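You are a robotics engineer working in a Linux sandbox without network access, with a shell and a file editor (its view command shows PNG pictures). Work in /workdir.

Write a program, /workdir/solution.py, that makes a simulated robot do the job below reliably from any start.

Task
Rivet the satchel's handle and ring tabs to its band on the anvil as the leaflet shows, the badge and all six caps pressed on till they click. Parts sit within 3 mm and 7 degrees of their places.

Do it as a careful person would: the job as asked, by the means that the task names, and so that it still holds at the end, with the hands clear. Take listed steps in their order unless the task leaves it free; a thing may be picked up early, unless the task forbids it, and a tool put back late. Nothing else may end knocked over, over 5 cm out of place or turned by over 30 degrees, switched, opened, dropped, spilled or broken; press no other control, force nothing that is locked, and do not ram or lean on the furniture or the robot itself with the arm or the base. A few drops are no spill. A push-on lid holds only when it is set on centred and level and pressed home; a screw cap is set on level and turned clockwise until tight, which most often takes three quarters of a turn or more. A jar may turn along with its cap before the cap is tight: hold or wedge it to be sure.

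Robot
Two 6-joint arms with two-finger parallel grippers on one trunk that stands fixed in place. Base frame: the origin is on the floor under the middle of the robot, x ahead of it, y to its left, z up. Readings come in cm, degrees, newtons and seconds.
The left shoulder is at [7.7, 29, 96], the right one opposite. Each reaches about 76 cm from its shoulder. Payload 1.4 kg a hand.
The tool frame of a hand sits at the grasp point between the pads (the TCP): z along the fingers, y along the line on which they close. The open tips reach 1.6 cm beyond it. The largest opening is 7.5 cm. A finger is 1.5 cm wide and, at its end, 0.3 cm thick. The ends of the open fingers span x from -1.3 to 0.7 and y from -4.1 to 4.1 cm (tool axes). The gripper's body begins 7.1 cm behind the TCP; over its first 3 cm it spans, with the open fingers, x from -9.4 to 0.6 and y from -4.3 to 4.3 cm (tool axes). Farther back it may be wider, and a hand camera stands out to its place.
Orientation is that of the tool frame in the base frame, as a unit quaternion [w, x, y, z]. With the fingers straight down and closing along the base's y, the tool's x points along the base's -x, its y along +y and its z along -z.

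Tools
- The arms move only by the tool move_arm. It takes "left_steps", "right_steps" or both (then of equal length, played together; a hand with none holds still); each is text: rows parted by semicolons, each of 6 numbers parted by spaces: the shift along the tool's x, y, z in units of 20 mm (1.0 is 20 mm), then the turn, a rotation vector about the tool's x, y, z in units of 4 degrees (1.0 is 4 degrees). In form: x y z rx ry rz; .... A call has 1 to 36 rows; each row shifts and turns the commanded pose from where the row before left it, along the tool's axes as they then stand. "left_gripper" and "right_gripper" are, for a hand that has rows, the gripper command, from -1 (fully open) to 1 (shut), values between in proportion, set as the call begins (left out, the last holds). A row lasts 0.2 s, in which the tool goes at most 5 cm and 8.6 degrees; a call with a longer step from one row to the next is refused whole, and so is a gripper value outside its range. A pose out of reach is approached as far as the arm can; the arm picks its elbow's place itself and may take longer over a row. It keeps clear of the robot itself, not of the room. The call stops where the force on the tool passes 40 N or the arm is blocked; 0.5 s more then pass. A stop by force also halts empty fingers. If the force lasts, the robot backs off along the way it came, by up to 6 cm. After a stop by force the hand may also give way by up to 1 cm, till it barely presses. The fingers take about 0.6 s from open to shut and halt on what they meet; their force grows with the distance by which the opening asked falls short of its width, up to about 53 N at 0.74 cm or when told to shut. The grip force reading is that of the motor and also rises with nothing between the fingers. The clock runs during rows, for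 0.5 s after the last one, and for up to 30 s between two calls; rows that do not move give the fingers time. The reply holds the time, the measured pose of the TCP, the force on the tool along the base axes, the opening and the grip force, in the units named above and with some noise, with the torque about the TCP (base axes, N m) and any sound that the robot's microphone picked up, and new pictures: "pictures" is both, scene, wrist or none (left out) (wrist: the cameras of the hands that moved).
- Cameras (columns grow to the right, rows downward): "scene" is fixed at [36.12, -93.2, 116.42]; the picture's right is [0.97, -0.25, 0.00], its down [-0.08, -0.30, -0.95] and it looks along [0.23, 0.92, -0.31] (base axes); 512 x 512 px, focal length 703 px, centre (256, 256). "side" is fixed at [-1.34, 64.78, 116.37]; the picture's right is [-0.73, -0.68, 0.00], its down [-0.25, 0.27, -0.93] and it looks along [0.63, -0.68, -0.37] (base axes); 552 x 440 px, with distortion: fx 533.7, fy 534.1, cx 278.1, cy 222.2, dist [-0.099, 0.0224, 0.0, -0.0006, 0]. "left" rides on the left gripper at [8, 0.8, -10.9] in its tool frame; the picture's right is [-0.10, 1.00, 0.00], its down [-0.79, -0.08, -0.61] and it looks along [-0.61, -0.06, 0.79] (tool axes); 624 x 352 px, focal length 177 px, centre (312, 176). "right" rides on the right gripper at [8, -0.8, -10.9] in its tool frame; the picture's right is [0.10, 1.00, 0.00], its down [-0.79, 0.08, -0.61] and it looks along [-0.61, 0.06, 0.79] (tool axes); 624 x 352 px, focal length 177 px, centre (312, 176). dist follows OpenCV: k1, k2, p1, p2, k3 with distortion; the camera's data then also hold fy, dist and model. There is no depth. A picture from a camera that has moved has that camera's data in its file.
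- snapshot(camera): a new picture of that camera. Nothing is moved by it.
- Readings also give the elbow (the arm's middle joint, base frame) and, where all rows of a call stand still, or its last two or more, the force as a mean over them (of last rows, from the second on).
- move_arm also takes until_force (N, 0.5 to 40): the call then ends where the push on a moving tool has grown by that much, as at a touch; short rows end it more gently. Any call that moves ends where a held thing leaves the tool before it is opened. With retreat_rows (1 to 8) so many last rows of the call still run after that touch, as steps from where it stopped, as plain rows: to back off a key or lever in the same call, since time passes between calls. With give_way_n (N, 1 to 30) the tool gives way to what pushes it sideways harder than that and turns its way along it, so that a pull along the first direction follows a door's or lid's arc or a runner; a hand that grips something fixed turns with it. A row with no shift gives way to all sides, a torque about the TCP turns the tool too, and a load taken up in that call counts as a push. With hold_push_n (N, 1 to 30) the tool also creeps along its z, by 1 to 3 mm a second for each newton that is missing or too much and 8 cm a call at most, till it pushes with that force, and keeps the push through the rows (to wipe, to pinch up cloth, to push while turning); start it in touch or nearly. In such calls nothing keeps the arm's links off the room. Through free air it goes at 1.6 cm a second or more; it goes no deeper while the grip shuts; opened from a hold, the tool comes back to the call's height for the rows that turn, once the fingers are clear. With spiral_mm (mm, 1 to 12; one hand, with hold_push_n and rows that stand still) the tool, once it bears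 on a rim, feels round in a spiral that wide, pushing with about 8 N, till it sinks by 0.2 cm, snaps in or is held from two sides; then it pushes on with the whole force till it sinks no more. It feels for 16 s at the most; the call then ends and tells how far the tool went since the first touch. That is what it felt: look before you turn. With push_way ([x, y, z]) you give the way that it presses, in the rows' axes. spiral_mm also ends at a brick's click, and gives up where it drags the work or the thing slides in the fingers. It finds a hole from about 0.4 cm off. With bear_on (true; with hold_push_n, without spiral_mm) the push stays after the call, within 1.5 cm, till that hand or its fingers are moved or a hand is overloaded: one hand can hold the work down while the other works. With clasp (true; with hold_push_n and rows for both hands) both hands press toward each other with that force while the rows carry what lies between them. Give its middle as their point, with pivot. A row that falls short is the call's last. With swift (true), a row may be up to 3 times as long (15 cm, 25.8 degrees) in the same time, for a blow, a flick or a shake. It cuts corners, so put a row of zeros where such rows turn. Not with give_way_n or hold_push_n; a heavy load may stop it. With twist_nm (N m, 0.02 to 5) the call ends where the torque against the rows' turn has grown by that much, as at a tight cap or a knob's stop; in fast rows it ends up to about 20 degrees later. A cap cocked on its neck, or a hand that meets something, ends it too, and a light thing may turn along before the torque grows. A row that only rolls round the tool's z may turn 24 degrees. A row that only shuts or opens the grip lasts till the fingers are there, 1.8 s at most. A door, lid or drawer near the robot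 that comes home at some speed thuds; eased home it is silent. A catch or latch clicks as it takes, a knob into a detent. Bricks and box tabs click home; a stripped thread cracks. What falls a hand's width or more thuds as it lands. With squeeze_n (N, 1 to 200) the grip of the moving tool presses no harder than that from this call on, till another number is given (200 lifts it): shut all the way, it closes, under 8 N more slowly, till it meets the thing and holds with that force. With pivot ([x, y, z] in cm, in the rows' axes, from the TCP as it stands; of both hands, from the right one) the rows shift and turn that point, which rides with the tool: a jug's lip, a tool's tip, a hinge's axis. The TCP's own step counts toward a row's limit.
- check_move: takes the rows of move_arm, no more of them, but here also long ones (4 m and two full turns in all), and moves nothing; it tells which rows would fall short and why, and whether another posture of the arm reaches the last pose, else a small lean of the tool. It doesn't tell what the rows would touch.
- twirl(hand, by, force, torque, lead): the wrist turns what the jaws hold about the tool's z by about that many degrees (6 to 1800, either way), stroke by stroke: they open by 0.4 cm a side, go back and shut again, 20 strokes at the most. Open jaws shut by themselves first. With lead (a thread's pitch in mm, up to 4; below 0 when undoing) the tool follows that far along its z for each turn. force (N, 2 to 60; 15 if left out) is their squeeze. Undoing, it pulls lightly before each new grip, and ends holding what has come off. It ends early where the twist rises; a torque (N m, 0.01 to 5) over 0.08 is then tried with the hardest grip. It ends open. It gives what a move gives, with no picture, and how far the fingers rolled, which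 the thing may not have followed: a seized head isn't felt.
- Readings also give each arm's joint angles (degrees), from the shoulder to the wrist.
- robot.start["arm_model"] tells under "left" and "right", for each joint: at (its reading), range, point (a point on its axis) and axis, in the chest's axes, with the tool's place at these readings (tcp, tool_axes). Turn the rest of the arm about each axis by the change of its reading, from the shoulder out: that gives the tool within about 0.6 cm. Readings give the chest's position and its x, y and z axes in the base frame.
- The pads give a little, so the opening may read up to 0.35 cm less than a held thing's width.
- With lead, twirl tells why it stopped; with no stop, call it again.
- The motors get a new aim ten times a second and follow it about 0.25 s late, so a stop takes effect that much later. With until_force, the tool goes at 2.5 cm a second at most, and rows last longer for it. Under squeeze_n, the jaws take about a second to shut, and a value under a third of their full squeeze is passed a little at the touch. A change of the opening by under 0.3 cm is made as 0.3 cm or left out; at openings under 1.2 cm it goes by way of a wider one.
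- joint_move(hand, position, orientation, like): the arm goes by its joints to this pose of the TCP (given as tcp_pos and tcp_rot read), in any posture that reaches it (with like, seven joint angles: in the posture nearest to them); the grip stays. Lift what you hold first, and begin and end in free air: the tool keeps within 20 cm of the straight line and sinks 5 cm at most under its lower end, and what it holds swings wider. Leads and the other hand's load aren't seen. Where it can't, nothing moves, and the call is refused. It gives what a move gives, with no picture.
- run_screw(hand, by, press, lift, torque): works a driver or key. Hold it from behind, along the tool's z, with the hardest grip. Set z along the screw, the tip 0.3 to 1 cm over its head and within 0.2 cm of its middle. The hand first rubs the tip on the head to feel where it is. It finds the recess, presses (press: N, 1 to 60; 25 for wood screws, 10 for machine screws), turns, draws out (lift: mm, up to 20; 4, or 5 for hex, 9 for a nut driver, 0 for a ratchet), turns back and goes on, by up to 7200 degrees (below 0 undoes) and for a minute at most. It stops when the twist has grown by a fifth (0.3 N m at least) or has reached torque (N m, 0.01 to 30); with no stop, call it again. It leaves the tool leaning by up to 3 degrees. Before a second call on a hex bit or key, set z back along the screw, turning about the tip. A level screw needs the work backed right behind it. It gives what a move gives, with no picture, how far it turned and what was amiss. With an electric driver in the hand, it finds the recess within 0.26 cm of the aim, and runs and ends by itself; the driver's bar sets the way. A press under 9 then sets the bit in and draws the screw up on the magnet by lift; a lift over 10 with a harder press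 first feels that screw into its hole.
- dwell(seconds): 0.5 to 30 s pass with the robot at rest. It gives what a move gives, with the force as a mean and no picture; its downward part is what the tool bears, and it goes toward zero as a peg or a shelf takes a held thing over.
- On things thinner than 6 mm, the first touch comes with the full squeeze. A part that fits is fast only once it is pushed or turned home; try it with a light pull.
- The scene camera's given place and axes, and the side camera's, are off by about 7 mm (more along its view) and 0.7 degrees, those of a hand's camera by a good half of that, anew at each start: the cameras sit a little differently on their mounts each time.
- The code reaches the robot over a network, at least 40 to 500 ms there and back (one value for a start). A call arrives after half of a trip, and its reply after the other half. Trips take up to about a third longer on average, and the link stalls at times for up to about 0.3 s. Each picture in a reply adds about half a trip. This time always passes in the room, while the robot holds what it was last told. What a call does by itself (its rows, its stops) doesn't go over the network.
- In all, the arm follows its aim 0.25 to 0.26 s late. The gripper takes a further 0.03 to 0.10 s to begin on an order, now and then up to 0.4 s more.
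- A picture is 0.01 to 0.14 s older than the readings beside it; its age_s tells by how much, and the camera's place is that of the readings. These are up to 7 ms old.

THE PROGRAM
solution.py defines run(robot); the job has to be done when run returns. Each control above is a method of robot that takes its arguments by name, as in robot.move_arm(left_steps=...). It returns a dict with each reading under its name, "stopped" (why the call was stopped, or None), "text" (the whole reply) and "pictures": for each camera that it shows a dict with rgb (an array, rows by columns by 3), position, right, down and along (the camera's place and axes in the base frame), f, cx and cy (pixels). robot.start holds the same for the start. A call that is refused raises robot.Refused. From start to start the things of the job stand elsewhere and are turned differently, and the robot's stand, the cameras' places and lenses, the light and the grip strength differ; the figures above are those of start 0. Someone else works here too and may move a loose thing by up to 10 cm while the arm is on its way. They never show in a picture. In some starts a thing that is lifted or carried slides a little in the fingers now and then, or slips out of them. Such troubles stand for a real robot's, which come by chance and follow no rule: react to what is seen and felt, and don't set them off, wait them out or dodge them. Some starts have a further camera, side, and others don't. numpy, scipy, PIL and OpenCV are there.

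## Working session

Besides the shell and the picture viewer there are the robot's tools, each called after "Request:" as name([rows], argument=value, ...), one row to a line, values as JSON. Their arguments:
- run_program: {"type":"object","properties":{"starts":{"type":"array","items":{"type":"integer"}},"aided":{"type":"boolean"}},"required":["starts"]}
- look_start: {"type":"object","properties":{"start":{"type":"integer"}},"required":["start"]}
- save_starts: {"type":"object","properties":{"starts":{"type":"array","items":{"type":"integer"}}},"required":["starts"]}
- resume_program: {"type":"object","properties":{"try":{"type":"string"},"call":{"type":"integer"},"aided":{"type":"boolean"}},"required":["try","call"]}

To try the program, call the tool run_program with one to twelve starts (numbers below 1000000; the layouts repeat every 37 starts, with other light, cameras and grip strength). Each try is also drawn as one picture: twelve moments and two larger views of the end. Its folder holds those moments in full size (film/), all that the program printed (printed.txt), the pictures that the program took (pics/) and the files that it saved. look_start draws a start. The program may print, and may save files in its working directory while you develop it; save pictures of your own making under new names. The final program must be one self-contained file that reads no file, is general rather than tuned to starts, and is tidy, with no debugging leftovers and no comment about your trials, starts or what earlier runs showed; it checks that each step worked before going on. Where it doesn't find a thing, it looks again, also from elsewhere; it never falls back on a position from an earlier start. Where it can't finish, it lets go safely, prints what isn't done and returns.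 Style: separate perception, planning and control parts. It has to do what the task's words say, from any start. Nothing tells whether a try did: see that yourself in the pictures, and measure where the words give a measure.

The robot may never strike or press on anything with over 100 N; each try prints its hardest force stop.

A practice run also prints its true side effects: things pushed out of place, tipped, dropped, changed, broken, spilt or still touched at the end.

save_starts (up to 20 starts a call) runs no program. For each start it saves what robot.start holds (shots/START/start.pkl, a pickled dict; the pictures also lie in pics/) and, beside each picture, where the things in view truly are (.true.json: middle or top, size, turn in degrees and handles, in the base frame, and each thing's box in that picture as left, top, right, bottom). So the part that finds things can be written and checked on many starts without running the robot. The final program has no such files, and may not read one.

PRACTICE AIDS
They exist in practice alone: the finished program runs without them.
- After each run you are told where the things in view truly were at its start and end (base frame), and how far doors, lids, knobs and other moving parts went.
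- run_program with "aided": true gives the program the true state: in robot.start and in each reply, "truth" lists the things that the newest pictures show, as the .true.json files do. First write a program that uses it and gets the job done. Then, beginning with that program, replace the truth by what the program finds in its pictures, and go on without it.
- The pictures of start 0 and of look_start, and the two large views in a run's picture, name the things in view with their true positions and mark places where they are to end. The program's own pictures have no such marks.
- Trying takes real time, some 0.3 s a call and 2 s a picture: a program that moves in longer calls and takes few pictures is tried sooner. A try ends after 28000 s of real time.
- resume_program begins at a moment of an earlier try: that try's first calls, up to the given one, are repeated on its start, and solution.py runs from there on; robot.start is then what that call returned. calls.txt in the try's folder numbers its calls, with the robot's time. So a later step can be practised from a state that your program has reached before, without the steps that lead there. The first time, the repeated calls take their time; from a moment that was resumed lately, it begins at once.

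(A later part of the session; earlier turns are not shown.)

```bash
cd /workdir && cat src/23_find.py
```

```text
def ramp(values, low, high):
    return np.clip((values - low) / (high - low), 0, 1)


# How much each pixel of a view looks like a material, from 0 to 1.
MATERIALS = {
    "light": lambda c: ramp(c("grey"), 0, 1.1),
    "gold": lambda c: ramp(c("gold"), 0.08, 0.3),
    "brown": lambda c: ramp(c("gold"), -0.04, -0.15) * ramp(c("grey"), 0.75, 0.55) * ramp(c("red"), 0.03, 0.1),
    "orange": lambda c: ramp(c("red"), 0.16, 0.22) * ramp(c("grey"), 0.45, 0.65),
    "wood": lambda c: ramp(abs(c("red") - 0.13), 0.1, 0.04) * ramp(c("gold"), -0.15, -0.05),
    "green": lambda c: ramp(c("red"), 0.0, -0.12) * ramp(c("gold"), 0.05, 0.2),
    "grey": lambda c: ramp(abs(c("red")), 0.07, 0.03) * ramp(c("grey"), 0.5, 0.75),
}


class Plan:
    """Looks down on the table: the views are laid out on a level, in cells of a fixed size."""

    def __init__(self, views, cell=0.2, low=(16, -46), high=(82, 60)):
        self.views, self.cell, self.mosaics = views, cell, {}
        self.grid = np.stack(np.meshgrid(*(np.arange(a, b, cell) for a, b in zip(low, high))), -1)

    def mosaic(self, material, height):
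        """How much each cell looks like the material; near views count most."""
        if (material, height) not in self.mosaics:
            points = np.dstack([self.grid, np.full(self.grid.shape[:2], TABLE + height)])
            total = weights = 0
            for view in self.views:
                pixels = view.project(points)
                weight = sample(view.clear, pixels, cv2.INTER_NEAREST) * norm(points - view.camera[:3, 3]) ** -3.0
                total = total + weight * sample(MATERIALS[material](view.channel), pixels)
                weights = weights + weight
            self.mosaics[material, height] = (total / np.maximum(weights, 1e-9)).astype(np.float32)
        return self.mosaics[material, height]

    def kernel(self, yaw, inside, reach):
        """A patch turned by yaw that averages over the cells where inside(along, across) holds."""
        ticks = np.arange(-int(reach / self.cell), int(reach / self.cell) + 1) * self.cell
        turned = (ticks + 1j * ticks[:, None]) * np.exp(-1j * np.radians(yaw))
        patch = inside(turned.real, turned.imag).astype(np.float32)
        return patch / patch.sum()

    def search(self, shape, level, count, known):
        """The best (score, pose) pairs for a shape that stands on this level, beside the known bodies."""
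        terms, yaws, reach = PATTERNS[shape]
        scores = np.array([sum(weight * cv2.filter2D(self.mosaic(material, level + height), -1,
                                                     self.kernel(yaw, inside, reach), borderType=cv2.BORDER_REPLICATE)
                               for weight, material, height, inside in terms) for yaw in yaws])
        taken = np.zeros(self.grid.shape[:2], np.uint8)
        for body in known:
            for piece in body.shape.solids:
                fill(taken, (apply(body.pose, piece.corners)[:, :2] - self.grid[0, 0]) / self.cell)
        best, found = scores.max(0) - cv2.dilate(taken, np.ones((9, 9))), []
        for _ in range(count):
            cell = np.unravel_index(best.argmax(), best.shape)
            found.append((best[cell], pose((*self.grid[cell], TABLE + level), yaws[scores[:, *cell].argmax()] * Z)))
            best[norm(self.grid - self.grid[cell]) < 2.5] = -np.inf
        return found


def box(half_length, half_width, x=0.0, y=0.0):
    return lambda along, across: (abs(along - x) < half_length) & (abs(across - y) < half_width)


def rim(inner, outer):
    return lambda along, across: box(*outer)(along, across) & ~box(*inner)(along, across)


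def mirrored(inside):
    return lambda along, across: inside(abs(along), abs(across))


def round_posts(inner, outer):
    def inside(along, across):
        distance = np.hypot(abs(along[..., None] - POST_PLACES).min(-1), across)
        return (inner <= distance) & (distance < outer)
    return inside


# What each kind of thing looks like from above: its terms, each a weight, a material, a height
# and a region; the yaws at which it may stand; and how far the terms reach.
PATTERNS = {
    ANVIL: ([(1, "light", 2.6, box(13.5, 0.9)), (-2, "light", 0.8, rim((14.2, 1.3), (15, 2.9))),
             (1, "light", 0.8, rim((15.3, 3.3), (16.3, 4.3)))], np.arange(46, 135, 2), 17),
    BLOCK: ([(1, "wood", 1.2, box(5.8, 7.8)), (-1, "wood", 1.2, rim((6.3, 8.3), (8, 10)))], np.arange(0, 180, 3), 13),
    BAND: ([(1, "orange", 0.3, box(14, 1.8)), (-1, "orange", 0.3, rim((14.4, 2.2), (15.6, 3.2)))],
           np.arange(-90, 90, 2), 16),
    STRIP: ([(-1, "light", 0.15, round_posts(0, 0.25)), (1, "light", 0.15, round_posts(0.45, 1.0)),
             (0.4, "grey", 0.15, box(13, 1.2)), (-0.3, "grey", 0.15, mirrored(box(8, 0.3, 0, 1.9)))],
            np.arange(-90, 90, 1.5), 14),
    HANDLE: ([(0.7, "brown", 0.3, mirrored(box(2.2, 1.0, 8.2))), (0.3, "brown", 4.6, box(2, 0.6)),
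              (-0.7, "brown", 0.3, mirrored(lambda a, b: (a > 7) & rim((10.9, 1.5), (11.8, 2.4))(a, b)))],
             np.arange(0, 180, 3), 12.5),
    TAB: ([(0.6, "brown", 0.3, box(0.9, 0.9, 0.1)), (0.3, "gold", 2.7, box(0.2, 0.7, 1.6)),
           (0.3, "gold", 1.4, lambda a, b: box(0.2, 0.2, 1.6, 1.35)(a, abs(b))),
           (-0.6, "brown", 0.3, lambda a, b: (a < 0.8) & rim((1.2, 1.3), (1.8, 1.9))(a, b))], np.arange(0, 360, 10), 2.7),
    BADGE: ([(0.5, "green", 0.75, box(0.55, 0.25)), (0.5, "gold", 0.6, mirrored(box(0.3, 0.35, 1.4))),
             (-0.5, "gold", 0.6, rim((2.1, 1.1), (2.5, 1.7)))], np.arange(0, 180, 7.5), 3.1),
}


def refine(body, views, blockers=(), reaches=(3, 2, 1.5)):
    """Fits the body's pose to its outlines; returns the share of them that was found in place."""
    for reach in reaches:
        sightings = [trace(view, body, reach, blockers) for view in views]
        adjust(sightings, [body], tolerance=reach / 2.5)
    body.sightings = sightings  #D
    return match_of(sightings)


def refine_from(starts, body, views, blockers, spread, enough=0.75):
    """Fits the body's pose from each of the starts until one matches well; keeps the best."""
    best = (-1, None)
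    for start in starts:
        body.pose = start
        body.expect(spread)
        best = max(best, (refine(body, views, blockers, (4, 3, 2, 1.5, 1.5)), body.pose), key=lambda pair: pair[0])
        if best[0] > enough:
            break
    body.pose = best[1]
    return best[0]


def slides(body, view, blockers, count=3):
    """The poses to which a held part may have slid between the fingers, by how well they suit the view."""
    pivot = pose((0.2, 0, FINGER_END - 0.5))
    turns = np.linspace(-1, 1, 21) * min(130 / body.shape.radius, 30) * (body.shape not in ROUND)
    shifts = np.array(list(itertools.product(np.arange(-12, 13) / 10, [0], np.arange(-12, 13) / 10)))
    poses = np.array([pivot @ pose(turn=turn * Y) @ inverse(pivot) @ body.pose for turn in np.unique(turns)])
    offsets = shifts @ view.eye.grip[:3, :3].T
    scores, shown = np.zeros((2, len(poses), len(shifts)))
    for look, points, _, normals in outline_samples(view, body, blockers, spacing=2 + body.shape.radius / 4):
        for k, turned_pose in enumerate(poses):
            pixels = view.pixels(apply(view.eye.grip @ turned_pose, points) + offsets[:, None])
            inside, outside = (sample(view.channel(look[0]), pixels + step * normals) for step in (-1, 1))
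            clear = sample(view.clear, pixels, cv2.INTER_NEAREST)
            scores[k] += np.sum(np.sqrt(ramp(contrast(look, inside, outside), 0.02, 0.3)) * clear, 1)
            shown[k] += clear.sum(1)
    scores = scores / np.maximum(shown, 0.7 * shown.max() + 1) - 0.03 * norm(shifts)
    found = []
    for _ in range(count):
        k, j = np.unravel_index(scores.argmax(), scores.shape)
        found.append(shifted(poses[k], shifts[j]))
        scores[max(k - 2, 0):k + 3, norm(shifts - shifts[j]) < 0.35] = -np.inf
    return found


def track(body, view, blockers):
    """Fits the pose of a held part, also if it has slid; returns how well that matches."""
    spread = (0.1, 0.03, 0.06, 1, 2, 0) if body.shape in ROUND else (0.1, 0.03, 0.08, 0.5, 0.7, 0.5)
    doubt = 0.3 if body.shape in ROUND else 0.05
    fits = []
    for start in [body.pose, *slides(body, view, blockers)]:
        body.pose = start
        body.expect(spread)
        match = refine(body, [view], blockers, (3, 2, 1.5))
        fits.append((match - doubt * bool(fits), match, body.pose))
    _, match, body.pose = max(fits, key=lambda fit: fit[0])
    body.fits = [round(float(f[1]), 2) for f in fits]  #D
    return match


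def best_views(views, place, blockers, count, radius=0.55):
    """The views that show most of a small thing at this place, and largest."""
    probes = place + radius * np.array([X, -X, Y, -Y, Z, 0 * Z])
    merits = [np.mean(view.shows(probes) & ~hidden(view, probes, blockers)) ** 3 * view.scale(place)
              if view.shows(place) else 0 for view in views]
    return [views[i] for i in np.argsort(merits)[::-1][:count] if merits[i] > 0.3 * max(merits)]


def gold_match(body, views):
    """How well a gold body's silhouette explains the gold round it, from 1 down."""
    misfit = total = 1e-6
    bores = []
    for view in views:
        middle = apply(body.pose, body.shape.middle)
        half = int(1.25 * view.scale(middle) * norm(view.rays(view.project(middle))) + 3)
        corner = np.round(view.project(middle)) - half
        drawn = np.zeros((8 * half, 8 * half), np.uint8)
        for piece in body.shape.solids:
            fill(drawn, (view.project(apply(body.pose, piece.corners)) - corner + 0.5) * 4 - 0.5, 255)
        drawn = cv2.resize(drawn.astype(np.float32) / 255, None, None, 0.25, 0.25, cv2.INTER_AREA)
        drawn = cv2.GaussianBlur(drawn, (0, 0), 0.8)
        pixels = np.dstack(np.meshgrid(*[np.arange(2 * half)] * 2)) + corner
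        usable = sample(view.clear, pixels) * (cv2.dilate(drawn, np.ones((5, 5))) > 0.02)
        gold = np.clip((sample(view.channel("gold"), pixels) - 0.05) / 0.38, 0, 1)
        misfit, total = misfit + np.sum(usable * (gold - drawn) ** 2), total + np.sum(usable * drawn ** 2)
        if body.shape is CAP and unit(view.camera[:3, 3] - body.place) @ body.pose[:3, 2] < -0.4:
            face = apply(body.pose, np.vstack([prism(circle(0.44), 0), prism(circle(0.06), 0)]))
            ring, bore = sample(view.channel("grey"), view.project(face)).reshape(2, -1).mean(1)
            bores.append(0.4 * ((ring - bore) / max(ring, 0.1) - 0.12))
    return 1 - misfit / total + np.sum(bores) / len(views)


# Each way that a post or cap can rest: the turn of its axis from upright, the height of its
# origin, and the point of its axis that looks like its middle.
RESTS = [(POST, 0, 0.0, 0.45), (POST, 106, 0.53, 0.5), (CAP, 0, 0.0, 0.45), (CAP, 90, 0.6, 0.45),
         (CAP, 180, 0.95, 0.45)]


def identify(place, level, views, blockers, rests=RESTS):
    """The post or cap, resting on this level, that best explains the gold at this place."""
    best = (-np.inf, None)
    for shape, tilt, height, middle in rests:
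        options = []
        for yaw in np.arange(0, 360, 22.5) if tilt % 180 else [0]:
            guess = pose(turn=yaw * Z) @ pose(turn=tilt * Y)
            guess[:3, 3] = *(place - middle * guess[:3, 2])[:2], level + height
            options.append(Body(shape, guess, (1, 1, 0.03, 0, 0, 20 * (tilt % 180 > 0))))
        body = max(options, key=lambda option: gold_match(option, views))
        refine(body, views, blockers, (2, 1.5, 1.5))
        best = max(best, (gold_match(body, views) - 0.015 * (tilt > 0), body), key=lambda pair: pair[0])
    return best


def reidentify(body, views, blockers):
    """What a post or cap turns out to be in these views, and how well that explains them."""
    level = apply(body.pose, body.shape.corners)[:, 2].min()
    return identify(triangulate(views, np.r_[apply(body.pose, 0.45 * Z)[:2], level + 0.45]), level, views, blockers)


def level_at(place, supports):
    """The height of the top of whatever lies under this place."""
    level = TABLE
    for body in supports:
        inward = inverse(body.pose)
        for piece in body.shape.solids:
            start, end = apply(inward, [(*place[:2], TABLE + 10), (*place[:2], TABLE)])
            level = max(level, TABLE + 10 * (1 - piece.crossed(start, end[None], 0)[0]))
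    return TABLE + ANVIL_PLATE if abs(level - TABLE - 0.58) < 0.05 else level


def find_rivets(views, supports, blockers, known):
    """The posts and caps that the views show besides the known ones, the surest first."""
    spots = [(view, pixel) for view in views for pixel in gold_spots(view)]
    spots.sort(key=lambda spot: -spot[0].scale(spot[0].on_level(spot[1], TABLE)))
    found, tried = {}, [apply(body.pose, body.shape.middle) for body in known]
    for view, pixel in spots:
        if any(norm(view.project(place) - pixel) < 0.7 * view.scale(place) for place in tried):
            continue
        best = (0.17, None, None, None)
        for height in np.arange(0, 3.6, 0.4):
            level = level_at(view.on_level(pixel, TABLE + height + 0.45), supports)
            if abs(level - TABLE - height) < 0.21:
                place = view.on_level(pixel, level + 0.45)
                seeing = best_views(views, place, blockers, 6)
                golds = [sample(other.channel("gold"), other.project(place)) for other in seeing]
                if len(seeing) > 1 and np.percentile(golds, 30) > best[0]:
                    best = (np.percentile(golds, 30), place, level, seeing)
        _, place, level, seeing = best
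        if place is not None:
            place = triangulate(seeing, place)
            tried.append(place)
            score, body = identify(place, level, seeing, blockers)
            if score > 0.6 and all(norm(body.place - other.place) > 0.7 for other in (*found, *known)):
                found[body] = score
    print('rivets', [(b.shape.name, b.place.round(1), round(tilt_of(b.pose)), round(float(q), 2)) for b, q in found.items()])  #D
    return sorted(found, key=found.get, reverse=True)


def triangulate(views, place):
    """Moves a place on its level to the middle of the gold that the views show round it."""
    ticks = np.linspace(-0.8, 0.8, 17)
    around = np.dstack([*np.meshgrid(ticks, ticks), np.zeros((17, 17))]).reshape(-1, 3)
    for _ in range(2):
        gold = np.mean([np.clip(sample(view.channel("gold"), view.project(place + around)), 0, 0.4)
                        for view in views], 0)
        weight = np.maximum(gold - 0.5 * gold.max(), 0) + 1e-9
        place = place + weight @ around / weight.sum()
    return place
```

```bash
cd /workdir && cat src/24_scene.py src/25_scene.py src/26_survey.py src/30_plan.py
```

```text
def fit_fingers(eye, views):
    """Finds where the fingers are in the camera's axes, from their dark outlines."""
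    fingers = Body(None, np.eye(4), [0.4] * 3 + [0.25] * 3)
    fingers.holder = eye
    for reach in (10, 6, 3, 2, 1.5):
        sightings = []
        for view in views:
            view.clear = np.ones_like(view.clear)
            fingers.shape = Shape("fingers", [Piece(solid, DARK) for solid in finger_solids(view.opening)[:4]])
            sightings.append(trace(view, fingers, reach))
            sightings[-1].noise = np.where(sightings[-1].points[:, 2] > -3, sightings[-1].noise, np.inf)
        adjust(sightings, [fingers], tolerance=reach / 2.5)
    eye.grip = eye.grip @ fingers.pose
    for view in views:
        view.update()
        view.clear = view.beside_gripper()


class Scene:
    """What is known to be where: fixtures, loose parts, and the parts already in their places."""

    def __init__(self):
        self.anvil = None
        self.fixtures, self.loose, self.placed = [], [], []

    def bodies(self, *excepted):
        return [body for body in self.fixtures + self.loose + self.placed if body not in excepted]

    def standing(self, *excepted):
        return [body for body in self.bodies(*excepted) if body.holder is None]

    def supports(self):
        """The things on which a small part may lie."""
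        return [self.anvil] + [body for body in self.standing() if body.shape in (BLOCK, RACK, STRIP, BAND)]

    def top(self):
        return max(apply(body.pose, body.shape.corners)[:, 2].max() for body in self.standing())

    def count(self, *shapes):
        return sum(body.shape in shapes for body in self.loose + self.placed)

    def forget(self, body):
        for bodies in (self.loose, self.placed):
            if body in bodies:
                bodies.remove(body)

    def on_anvil(self, along=0.0, height=0.0, yaw=0.0):
        return self.anvil.pose @ pose((along, 0, ANVIL_TOP + height), yaw * Z)


class Watch:
    """The views of one approach, fitted together with everything that they show."""

    def __init__(self, scene, unsure=()):
        self.scene, self.views, self.sightings = scene, [], []
        self.free = scene.standing(scene.anvil, *unsure)
        for body in self.free:
            body.expect((0.12, 0.12, 0, 0, 0, 0 if body.shape in ROUND else 0.4))

    def add(self, view):
        blockers = self.scene.bodies()
        shown = [self.scene.anvil] + [
            body for body in self.free if body.holder is None and (
                body.shape.radius > 5 or view.shows(body.place) and view.scale(body.place) > 5.5)]
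        self.views.append(view)
        for reach in (3, 2, 1.5):
            fresh = [trace(view, body, reach, blockers) for body in shown]
            fresh = [s for s in fresh if np.isfinite(s.noise).sum() > max(0.4 * len(s.points), 2)]
            shown = [sighting.body for sighting in fresh]
            seen = [body for body in self.free if any(s.body is body for s in self.sightings + fresh)]
            adjust(self.sightings + fresh, seen, self.views, tolerance=reach / 2.5)
        self.sightings += fresh
        return view


FLAT = (1, 1, 0, 0, 0, 4)  # the spread of a thing that stands on a known level

# How many there are of each of the larger parts, and the levels on which to look for them.
LARGE_PARTS = {BAND: (1, (RACK_TOP, 0)), STRIP: (1, (RACK_TOP, 0)), HANDLE: (1, (0,)),
               BADGE: (1, (STAND_TOP, 0)), TAB: (2, (0, BLOCK_TOP))}


# The least sum of pattern score and outline match at which a thing counts as found.
MERITS = {ANVIL: 1.0, BLOCK: 1.2, BAND: 1.3, STRIP: 1.2, HANDLE: 1.0, BADGE: 1.3, TAB: 1.1}


def find_large(plan, shape, levels, scene):
    """The thing of this shape that the plan shows best, besides the known ones; None if there is none."""
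    known = [body for body in scene.loose + scene.placed if body.holder is None]
    for level in levels:
        merits = {}
        for score, guess in plan.search(shape, level, 3, known):
            if score > 0.2:
                body = Body(shape, guess, FLAT)
                merits[body] = score + refine(body, plan.views, scene.bodies(), (4, 3, 2))
        print('  cand', shape.name, level, [(b.place[:2].round(), round(float(m), 2)) for b, m in merits.items()])  #D
        if merits and max(merits.values()) > MERITS[shape]:
            return max(merits, key=merits.get)
    return None


def find_stand(body, views, scene):
    """Adds the rack or stand on which a part was found, if it is not known yet."""
    shape, height, sides = {BADGE: (STAND, STAND_TOP, [0]), BAND: (RACK, RACK_TOP, [-3.25, 3.25])}[body.shape]
    if body.place[2] > TABLE + 1 and all(other.shape is not shape for other in scene.fixtures):
        stands = [Body(shape, body.pose @ pose((0, side, -height)), FLAT) for side in sides]
        scene.fixtures.append(max(stands, key=lambda stand: refine(stand, views, scene.bodies(), (4, 3, 2))))


def find_missing_parts(scene, plan):
    for shape, (count, levels) in LARGE_PARTS.items():
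        for _ in range(count - scene.count(shape)):
            scene.loose += filter(None, [find_large(plan, shape, levels, scene)])
    for body in scene.loose:
        if body.shape in (BADGE, BAND):
            find_stand(body, plan.views, scene)


def find_missing_rivets(scene, views):
    missing = 2 * len(POST_PLACES) - scene.count(*ROUND)
    if missing > 0:
        known = [body for body in scene.standing() if body.shape in ROUND]
        blockers = [body for body in scene.standing() if body.shape not in ROUND]
        scene.loose += find_rivets(views, scene.supports(), blockers, known)[:missing]


def calibrate_on(bodies, views, blockers, reaches, marks=(), spots=()):
    """Fits the eyes' errors, the views and the bodies together."""
    eyes = list({view.eye: 0 for view in views})
    for reach in reaches:
        outlines = [trace(view, body, reach, blockers, noise=1) for view in views for body in bodies
                    if body.shape.radius > 5 or view.shows(body.place) and view.scale(body.place) > 6]
        adjust([*spots, *outlines], [*bodies, *marks], views, eyes, tolerance=reach / 3)


def read_scene(views):
    """Calibrates the eyes on the views of a first survey, and finds the larger things on the table."""
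    scene = Scene()
    for eye in {view.eye: 0 for view in views}:
        fit_fingers(eye, [view for view in views if view.eye is eye])
    marks, spots = calibrate_on_spots(views)
    scene.anvil = find_large(Plan(views, 0.25, (22, -36), (72, 42)), ANVIL, [0], scene)
    if scene.anvil is None:
        raise Trouble("the anvil is not to be seen")
    scene.fixtures.append(scene.anvil)
    calibrate_on([scene.anvil], views, [], (3, 2, 1.5), marks, spots)
    plan = Plan(views)
    scene.fixtures += filter(None, [find_large(plan, BLOCK, [0], scene)])
    find_missing_parts(scene, plan)
    calibrate_on([body for body in scene.bodies() if body.shape.radius > 5 and body.shape is not RACK],
                 views, scene.bodies(), (2, 1.5), marks, spots)
    for body in scene.loose:
        refine(body, views, scene.bodies(), (2, 1.5))
    return scene


def recalibrate(scene, views):
    """Improves the eyes' errors with everything that has been found since the first survey."""
    bodies = [body for body in scene.bodies() if body.shape not in (RACK, STAND) and tilt_of(body.pose) < 5]
    for body in bodies:
        body.expect((1, 1, 0, 0, 0, 0 if body.shape in ROUND else 4))
    calibrate_on(bodies, views, scene.bodies(), (2, 1.5))


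def is_gone(body, views, scene):
    """Whether the views show that a loose part is not where it is thought to be."""
    middle, others = apply(body.pose, body.shape.middle), scene.standing(body)
    seeing = [view for view in best_views(views, middle, others, 4) if view.scale(middle) > 6]
    if not seeing:
        return False
    if body.shape in ROUND:
        return reidentify(body, seeing, others)[0] < 0.45
    body.expect((0.3, 0.3, 0, 0, 0, 2))
    return refine(body, seeing, others) < 0.5


def take_stock(scene, views):
    """Forgets the loose parts that the views show to be gone, and looks for all that are missing."""
    print('gone', [(b.shape.name, b.place) for b in scene.loose if is_gone(b, views, scene)])  #D
    scene.loose = [body for body in scene.loose if not is_gone(body, views, scene)]
    find_missing_parts(scene, Plan(views))
    find_missing_rivets(scene, views)


# =============================================================================================
# Planning
# =============================================================================================

TIP_CORNERS = np.array([-0.52, 0.7])  # the x of the two corners of a finger's tip
LOOKING = 5.0  # the opening of a hand that only looks
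ALL_ROUND = range(0, 360, 15)

# The places from which the right hand surveys the table, each with its yaw, tilt and lean; the
# left hand takes their mirror images.
TOUR = [((30, -20, 96), 20, 0, 0), ((40, -10, 92), 10, 0, 0), ((48, -13, 89), 20, 14, 0), ((42, -10, 87), 70, 5, 0),
        ((43, -28, 88), 75, 5, 0), ((36, -18, 90), 30, 0, 24), ((36, -16, 89), 20, 0, -24), ((38, -17, 88), -45, 0, 0),
        ((26, -12, 88), 0, -8, 0), ((28, -30, 88), -10, 0, 0)]
PARKED = ((24, -42, 98), -20, 0, 0)


def station(eye, place, yaw, tilt, lean):
    """A pose that is given for the right hand, for this eye's hand."""
    side = eye.kinematics.sign
    return pointing(np.multiply(place, (1, side, 1)), yaw * side, tilt, lean * side)


class Slot:
    """The place of one part: along the anvil, above its top, and the slots on whose parts it is centred."""

    def __init__(self, shape, along, height, yaws, anchors=()):
        self.shape, self.along, self.height, self.yaws, self.anchors = shape, along, height, yaws, anchors
        self.part, self.done = None, False

    def __str__(self):
        return "the %s at %.1f cm from the anvil's middle" % (self.shape.name, self.along)

    def goals(self, scene):
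        return [scene.on_anvil(self.along, self.height, yaw) for yaw in self.yaws]

    def home(self, scene, near):
        """The goal that is turned most like a given pose, centred on the anchors as they stand."""
        goal = max(self.goals(scene), key=lambda goal: goal[:3, 0] @ near[:3, 0])
        if not self.anchors:
            return goal
        offsets = np.array([slot.part.place - scene.on_anvil(slot.along)[:3, 3] for slot in self.anchors])
        levers = np.array([slot.along - self.along for slot in self.anchors])
        turn = np.degrees(levers @ offsets @ scene.anvil.pose[:3, 1] / max(levers @ levers, 1))
        return nudged(goal, np.r_[offsets.mean(0)[:2], 0, 0, 0, turn])


def leaflet_steps():
    """The slots in the order of the leaflet; those of one list are checked together."""
    posts = [Slot(POST, along, -DIMPLE_DEPTH, ALL_ROUND) for along in POST_PLACES]
    on_band = STRIP_THICKNESS + BAND_THICKNESS
    band = Slot(BAND, 0, STRIP_THICKNESS, (0, 180), posts)
    singles = [Slot(STRIP, 0, 0, (0, 180), posts), band,
               Slot(TAB, POST_PLACES[5], on_band, [0], posts[5:]), Slot(TAB, POST_PLACES[0], on_band, [180], posts[:1]),
               Slot(BADGE, 0, on_band, (0, 180), [band]), Slot(HANDLE, 0, on_band, (0, 180), posts[1:5]),
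               *(Slot(CAP, post.along, on_band + FOOT_THICKNESS, ALL_ROUND, [post]) for post in posts[::-1])]
    return [posts[:2:-1], posts[:3], *([slot] for slot in singles)]


class Grasp:
    """A pose of the fingers on a part, the width that they hold, and how far they open for it."""

    def __init__(self, fingers, width, opening, cost=0.0):
        self.fingers, self.width, self.opening, self.cost = fingers, width, opening, cost
        self.point_in_part = apply(fingers, FINGER_END * Z)


def pinch(point, yaw, tilt, pad_x, pad_height=0.0, lean=0.0):
    """The pose of fingers that have this point of their pads at the given point."""
    return pointing(point, yaw, tilt, lean) @ pose((-pad_x, 0, pad_height - FINGER_END))


def corner_drop(pad_x, tilt):
    """How far the lowest corner of tilted fingertips is below this point of their ends."""
    return np.max((TIP_CORNERS - pad_x) * np.sin(np.radians(tilt)))


def pinch_down_to(level, along, yaw, tilt, lean=0.0):
    """The pose of fingers whose lowest corner is on this level, beside the given x."""
    pad_x = np.interp(tilt, (-15, 5), (0.0, 0.35))
    return pinch((along, 0, level + corner_drop(pad_x, tilt)), yaw, tilt, pad_x, 0, lean)


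def tilt_cost(tilt):
    return ((tilt - 5) / 30) ** 2


@functools.cache
def grasps_of(shape):
    """The ways to hold a part for putting it in its place."""
    tilts = np.arange(-15, 46, 5)
    if shape is POST:
        return [Grasp(pinch_down_to(level, 0, yaw, tilt), 0.36, 1.8, cost + tilt_cost(tilt))
                for yaw in ALL_ROUND for tilt in tilts for level, cost in ((0.62, 0), (1.0, 5))]
    if shape is CAP:
        return [Grasp(pinch_down_to(0.14, 0, yaw, tilt), 1.14, 2.3, tilt_cost(tilt))
                for yaw in ALL_ROUND for tilt in tilts]
    if shape in (STRIP, BAND):
        width = np.ptp(shape.corners[:, 1])
        return [Grasp(pinch_down_to(-0.45 - 0.03 * abs(lean), along, yaw, tilt, lean), width, width + 1.4,
                      tilt_cost(tilt) + (along / 5) ** 2 + abs(lean) / 2)
                for yaw in (0, 180) for tilt in tilts for along in np.arange(-11, 11.1) for lean in (0, -7, 7, -14, 14)]
    if shape is HANDLE:
        return [Grasp(pinch((0, 0, 4.46), yaw, tilt, 0, 0.9, lean), 1.72, 3.6, tilt_cost(tilt) + (lean / 20) ** 2)
                for yaw in (0, 180) for tilt in tilts for lean in np.arange(-45, 46, 7.5)]
    if shape is TAB:
        return ([Grasp(pinch((RING, 0, 1.7), yaw, tilt, 0.1), 0.34, 1.8, tilt_cost(tilt))
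                 for yaw in (-90, 90) for tilt in tilts]
                + [Grasp(pinch_down_to(0.45, RING, yaw, tilt), 3.0, 4.4, 1 + tilt_cost(tilt))
                   for yaw in (0, 180) for tilt in tilts])
    return [Grasp(pinch_down_to(0.08, 0, yaw, tilt), width, width + 1.4, cost + tilt_cost(tilt))
            for yaws, width, cost in (((0, 180), 1.76, 0), ((-90, 90), 3.92, 3)) for yaw in yaws for tilt in tilts]


def rolling_grasps(body):
    """The ways to hold a fallen post or cap across its round head, for turning it about its y axis."""
    middle = apply(body.pose, (0, 0, POST_HEAD / 2 if body.shape is POST else 0.42))
    rise = middle[2] - apply(body.pose, body.shape.corners)[:, 2].min() - 0.12
    grasps = []
    for yaw, tilt in itertools.product(heading(body.pose[:3, 1]) + np.array([-90, 90]), range(-27, 46, 6)):
        pad_x = np.interp(tilt, (-27, 45), (0.05, 0.3))
        pad_height = (rise - corner_drop(pad_x, tilt)) / np.cos(np.radians(tilt))
        grasps.append(Grasp(inverse(body.pose) @ pinch(middle, yaw, tilt, pad_x, pad_height), 1.12, 2.4))
    return grasps


@functools.cache
def pushes_on(shape):
    """The ways to set the fingertips on the top of a part."""
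    top = shape.corners[:, 2].max() * Z
    return [Grasp(pinch(top, yaw, tilt, np.interp(tilt, (4, 16), (0.1, 0.6))), 0.3, 0.3, (tilt / 10) ** 2)
            for yaw in ALL_ROUND for tilt in range(0, 41, 4)]


def clearance(shape, placed, obstacles):
    """The least gap between a shape at a pose and the obstacles, up to 1.5 cm."""
    edges = apply(placed, shape.edges)
    gap = 1.5
    for body in obstacles:
        near = edges[norm(edges - apply(body.pose, body.shape.middle)) < body.shape.radius + 1.5]
        if len(near):
            gap = min(gap, body.shape.distance(apply(inverse(body.pose), near)),
                      shape.distance(apply(inverse(placed) @ body.pose, body.shape.edges)))
    return gap


class Transfer:
    """One carry of a part: the hand, its grasp, and the poses at which it takes and leaves the part."""

    def __init__(self, eye, grasp, start, goal, cost):
        self.eye, self.grasp, self.start, self.goal, self.cost = eye, grasp, start, goal, cost


class Planner:
    """Chooses hands, grasps, stopovers and viewpoints that suit the arms and keep clear of things."""

    WORK_AREA = np.array([19.0, 34.0])  # how far beyond the anvil and to its left the table is free

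    def __init__(self, scene, eyes):
        self.scene, self.eyes = scene, eyes

    def strain(self, eye, fingers):
        """How awkward each of these poses is for the arm; infinite where it is out of reach."""
        kinematics = eye.kinematics
        cost = 0
        for rise in (0, 2.5):
            joints = kinematics.joints(shifted(fingers, rise * Z - eye.errors[16:])) - eye.errors[:6]
            room = kinematics.margins(joints) - [5, 5, 16, 4, 4, 4]
            tight = np.maximum(1 - room / [15, 15, 40, 15, 15, 15], 0) ** 2 @ [1, 1, 2.5, 1, 1, 1]
            near_trunk = np.sum(np.maximum((joints[..., [0, 2]] - [55, 135]) / 12, 0) ** 2, -1)
            cost = cost + np.where(room.min(-1) > 0, tight + near_trunk, np.inf)
        corners = gripper(2.0).corners
        corners = corners[ConvexHull(corners).vertices]
        x, y, z = np.moveaxis(fingers[..., :3, :3] @ corners.T + fingers[..., :3, 3:], -2, 0)
        z = z - TABLE
        edge = self.scene.anvil.place[:2] + self.WORK_AREA
        cost = cost + 2 * np.maximum(x - edge[0] - 0.3 * z, 0).max(-1) + 0.2 * np.maximum(y - edge[1] - z, 0).max(-1)
        return np.where(np.all(z > np.interp(FINGER_END - corners[:, 2], (0, 6), (0.06, 0.45)), -1), cost, np.inf)

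    def transfers(self, start, goals, grasps, obstacles, goal_costs=0):
        """Yields the ways to carry a part from start to one of the goals, about the best first."""
        crowdings = {}

        def crowding(fingers, opening):
            key = opening, fingers.round(2).tobytes()
            if key not in crowdings:
                gap = min(clearance(gripper(round(opening, 1)), shifted(fingers, rise * Z), obstacles) for rise in (0, 1.2))
                crowdings[key] = 6 * max(1 - gap / 0.6, 0) ** 2 + 20 * (gap < 0.02) if gap > -0.15 else np.inf
            return crowdings[key]

        options = []
        holds = np.array([grasp.fingers for grasp in grasps])
        for eye in self.eyes:
            costs = self.strain(eye, start @ holds) + [grasp.cost for grasp in grasps]
            usable = np.flatnonzero(np.isfinite(costs))
            costs = costs[usable] + self.strain(eye, np.array(goals)[:, None] @ holds[usable]) + np.reshape(goal_costs, (-1, 1))
            options += [(costs[k, j], eye, grasps[usable[j]], goals[k]) for k, j in np.argwhere(np.isfinite(costs))]
        options.sort(key=lambda option: option[0])
        waiting = []
        for cost, eye, grasp, goal in options:
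            while waiting and waiting[-1].cost <= cost:
                yield waiting.pop()
            cost += crowding(start @ grasp.fingers, grasp.opening)
            if np.isfinite(cost):
                cost += crowding(goal @ grasp.fingers, grasp.width + 0.3)
            if np.isfinite(cost):
                waiting = sorted([*waiting, Transfer(eye, grasp, start, goal, cost)], key=lambda transfer: -transfer.cost)
        yield from reversed(waiting)

    def prospects(self, starts, goals, grasps, goal_costs=0):
        """The cost of the best transfer from each of the starts, leaving obstacles aside."""
        holds = np.array([grasp.fingers for grasp in grasps])
        return np.min([(self.strain(eye, np.array(starts)[:, None] @ holds) + [grasp.cost for grasp in grasps]
                        + (self.strain(eye, np.array(goals)[:, None] @ holds) + np.reshape(goal_costs, (-1, 1))).min(0)).min(1)
                       for eye in self.eyes], 0)

    def free_spots(self, body, count=6):
        """Places on the bare table in front of the anvil, apart from each other, with the most room round them."""
        spots = self.scene.anvil.place + [(-x, y, 0) for x in range(6, 17, 2) for y in range(-18, 19, 2)]
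        others = np.vstack([apply(other.pose, other.shape.edges) for other in self.scene.standing(body)])
        room = np.array([min(norm((others - spot)[:, :2]).min(), 6) for spot in spots]) - 0.01 * norm(spots - body.place)
        chosen = []
        for _ in range(count):
            chosen.append(spots[room.argmax()])
            room[norm(spots - chosen[-1]) < 7] = -np.inf
        return chosen

    def rests(self, body, tilts=(0,), drops=(0,)):
        """Poses in which a part can be let go on the bare table, and their costs."""
        poses, costs = [], []
        others = self.scene.standing(body)
        for spot, yaw in itertools.product(self.free_spots(body), ALL_ROUND):
            flat = pose(spot, yaw * Z)
            corners = apply(flat, body.shape.corners) - self.scene.anvil.place
            if corners[:, 0].min() > -20 and clearance(body.shape, flat, others) > 1.0:
                for tilt, drop in itertools.product(tilts, drops):
                    turn = pose(turn=tilt * Y)
                    poses.append(flat @ shifted(turn, (drop - apply(turn, body.shape.corners)[:, 2].min()) * Z))
                    costs.append(((tilt - min(tilts)) / 18) ** 2 + 3 * drop)
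        return poses, costs

    def deliveries(self, body, goals):
        """Yields the ways to carry an upright part straight to one of the goals."""
        return self.transfers(body.pose, goals, grasps_of(body.shape), self.scene.standing(body))

    def stopovers(self, body, goals):
        """Yields the ways to carry a part to a place from which it gets to one of the goals more easily."""
        rests, _ = self.rests(body)
        grasps = grasps_of(body.shape)
        return self.transfers(body.pose, rests, grasps, self.scene.standing(body), self.prospects(rests, goals, grasps))

    def rightings(self, body):
        """Yields the ways to turn a fallen post or cap onto its base or, if it stands on its top,
        onto its side; after them the ways to lay it where that can be done."""
        tilt, obstacles = tilt_of(body.pose), self.scene.standing(body)
        rests, costs = self.rests(body, (96, 102, 108, 114) if tilt > 140 else (0, 12, 24, 34), (0.05, 0.2, 0.35))
        spins = [Body(body.shape, body.pose @ pose(turn=spin * Z)) for spin in (range(0, 360, 30) if tilt > 170 else [0])]
        yield from heapq.merge(*(self.transfers(spun.pose, rests, rolling_grasps(spun), obstacles, costs) for spun in spins),
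                               key=lambda transfer: transfer.cost)
        layings, _ = self.rests(body, [tilt], [0.05])
        grasps = rolling_grasps(body)
        yield from self.transfers(body.pose, layings, grasps, obstacles, self.prospects(layings, rests, grasps, costs))

    def in_the_way(self):
        """The loose parts that the band would cover or touch on the anvil."""
        inward = inverse(self.scene.anvil.pose)
        return [body for body in self.scene.loose if body.shape in (CAP, TAB)
                and np.all(abs(apply(inward @ body.pose, body.shape.edges))[:, :2] < (15.5, 3.0), 1).any()]

    def sweep_places(self):
        """Places from whose near views the whole table round the anvil is seen."""
        height = 1.5 if self.scene.count(HANDLE) else 5.5
        return [self.scene.anvil.place + (x, y, height) for x, y in (
            (-12, 22), (10, 22), (10, 8), (-12, 8), (-12, -8), (10, -8), (10, -24), (-12, -24))]

    def view_poses(self, eye, place, apart_from, extra_cost):
        """Yields poses from which a camera sees a place closely, and from other sides than the given views."""
        poses = np.array([pointing(place + (4.6 - 0.02 * tilt + rise) * Z, yaw, tilt) @ pose(-beyond * np.array(
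            [np.cos(np.radians(tilt)), 0, -np.sin(np.radians(tilt))]))
            for yaw in ALL_ROUND for tilt in range(0, 41, 10) for beyond in (1.5, 3.5, 6) for rise in (0, 4)])
        cameras = poses @ inverse(eye.grip)
        sights = place - cameras[:, :3, 3]
        costs = extra_cost + self.strain(eye, poses) + (norm(sights) / 9) ** 2 + 4 * unit(sights)[:, 2] ** 2
        costs[dot(unit(sights), cameras[:, :3, 2]) < 0.82] = np.inf
        for view in apart_from:
            costs += 8 * np.maximum(unit(sights * [1, 1, 0]) @ unit((place - view.camera[:3, 3]) * [1, 1, 0]), 0) ** 2
        obstacles = self.scene.standing()
        for k in np.argsort(costs):
            if np.isfinite(costs[k]) and clearance(gripper(LOOKING), poses[k], obstacles) > 1.2:
                yield costs[k], eye, poses[k]
```

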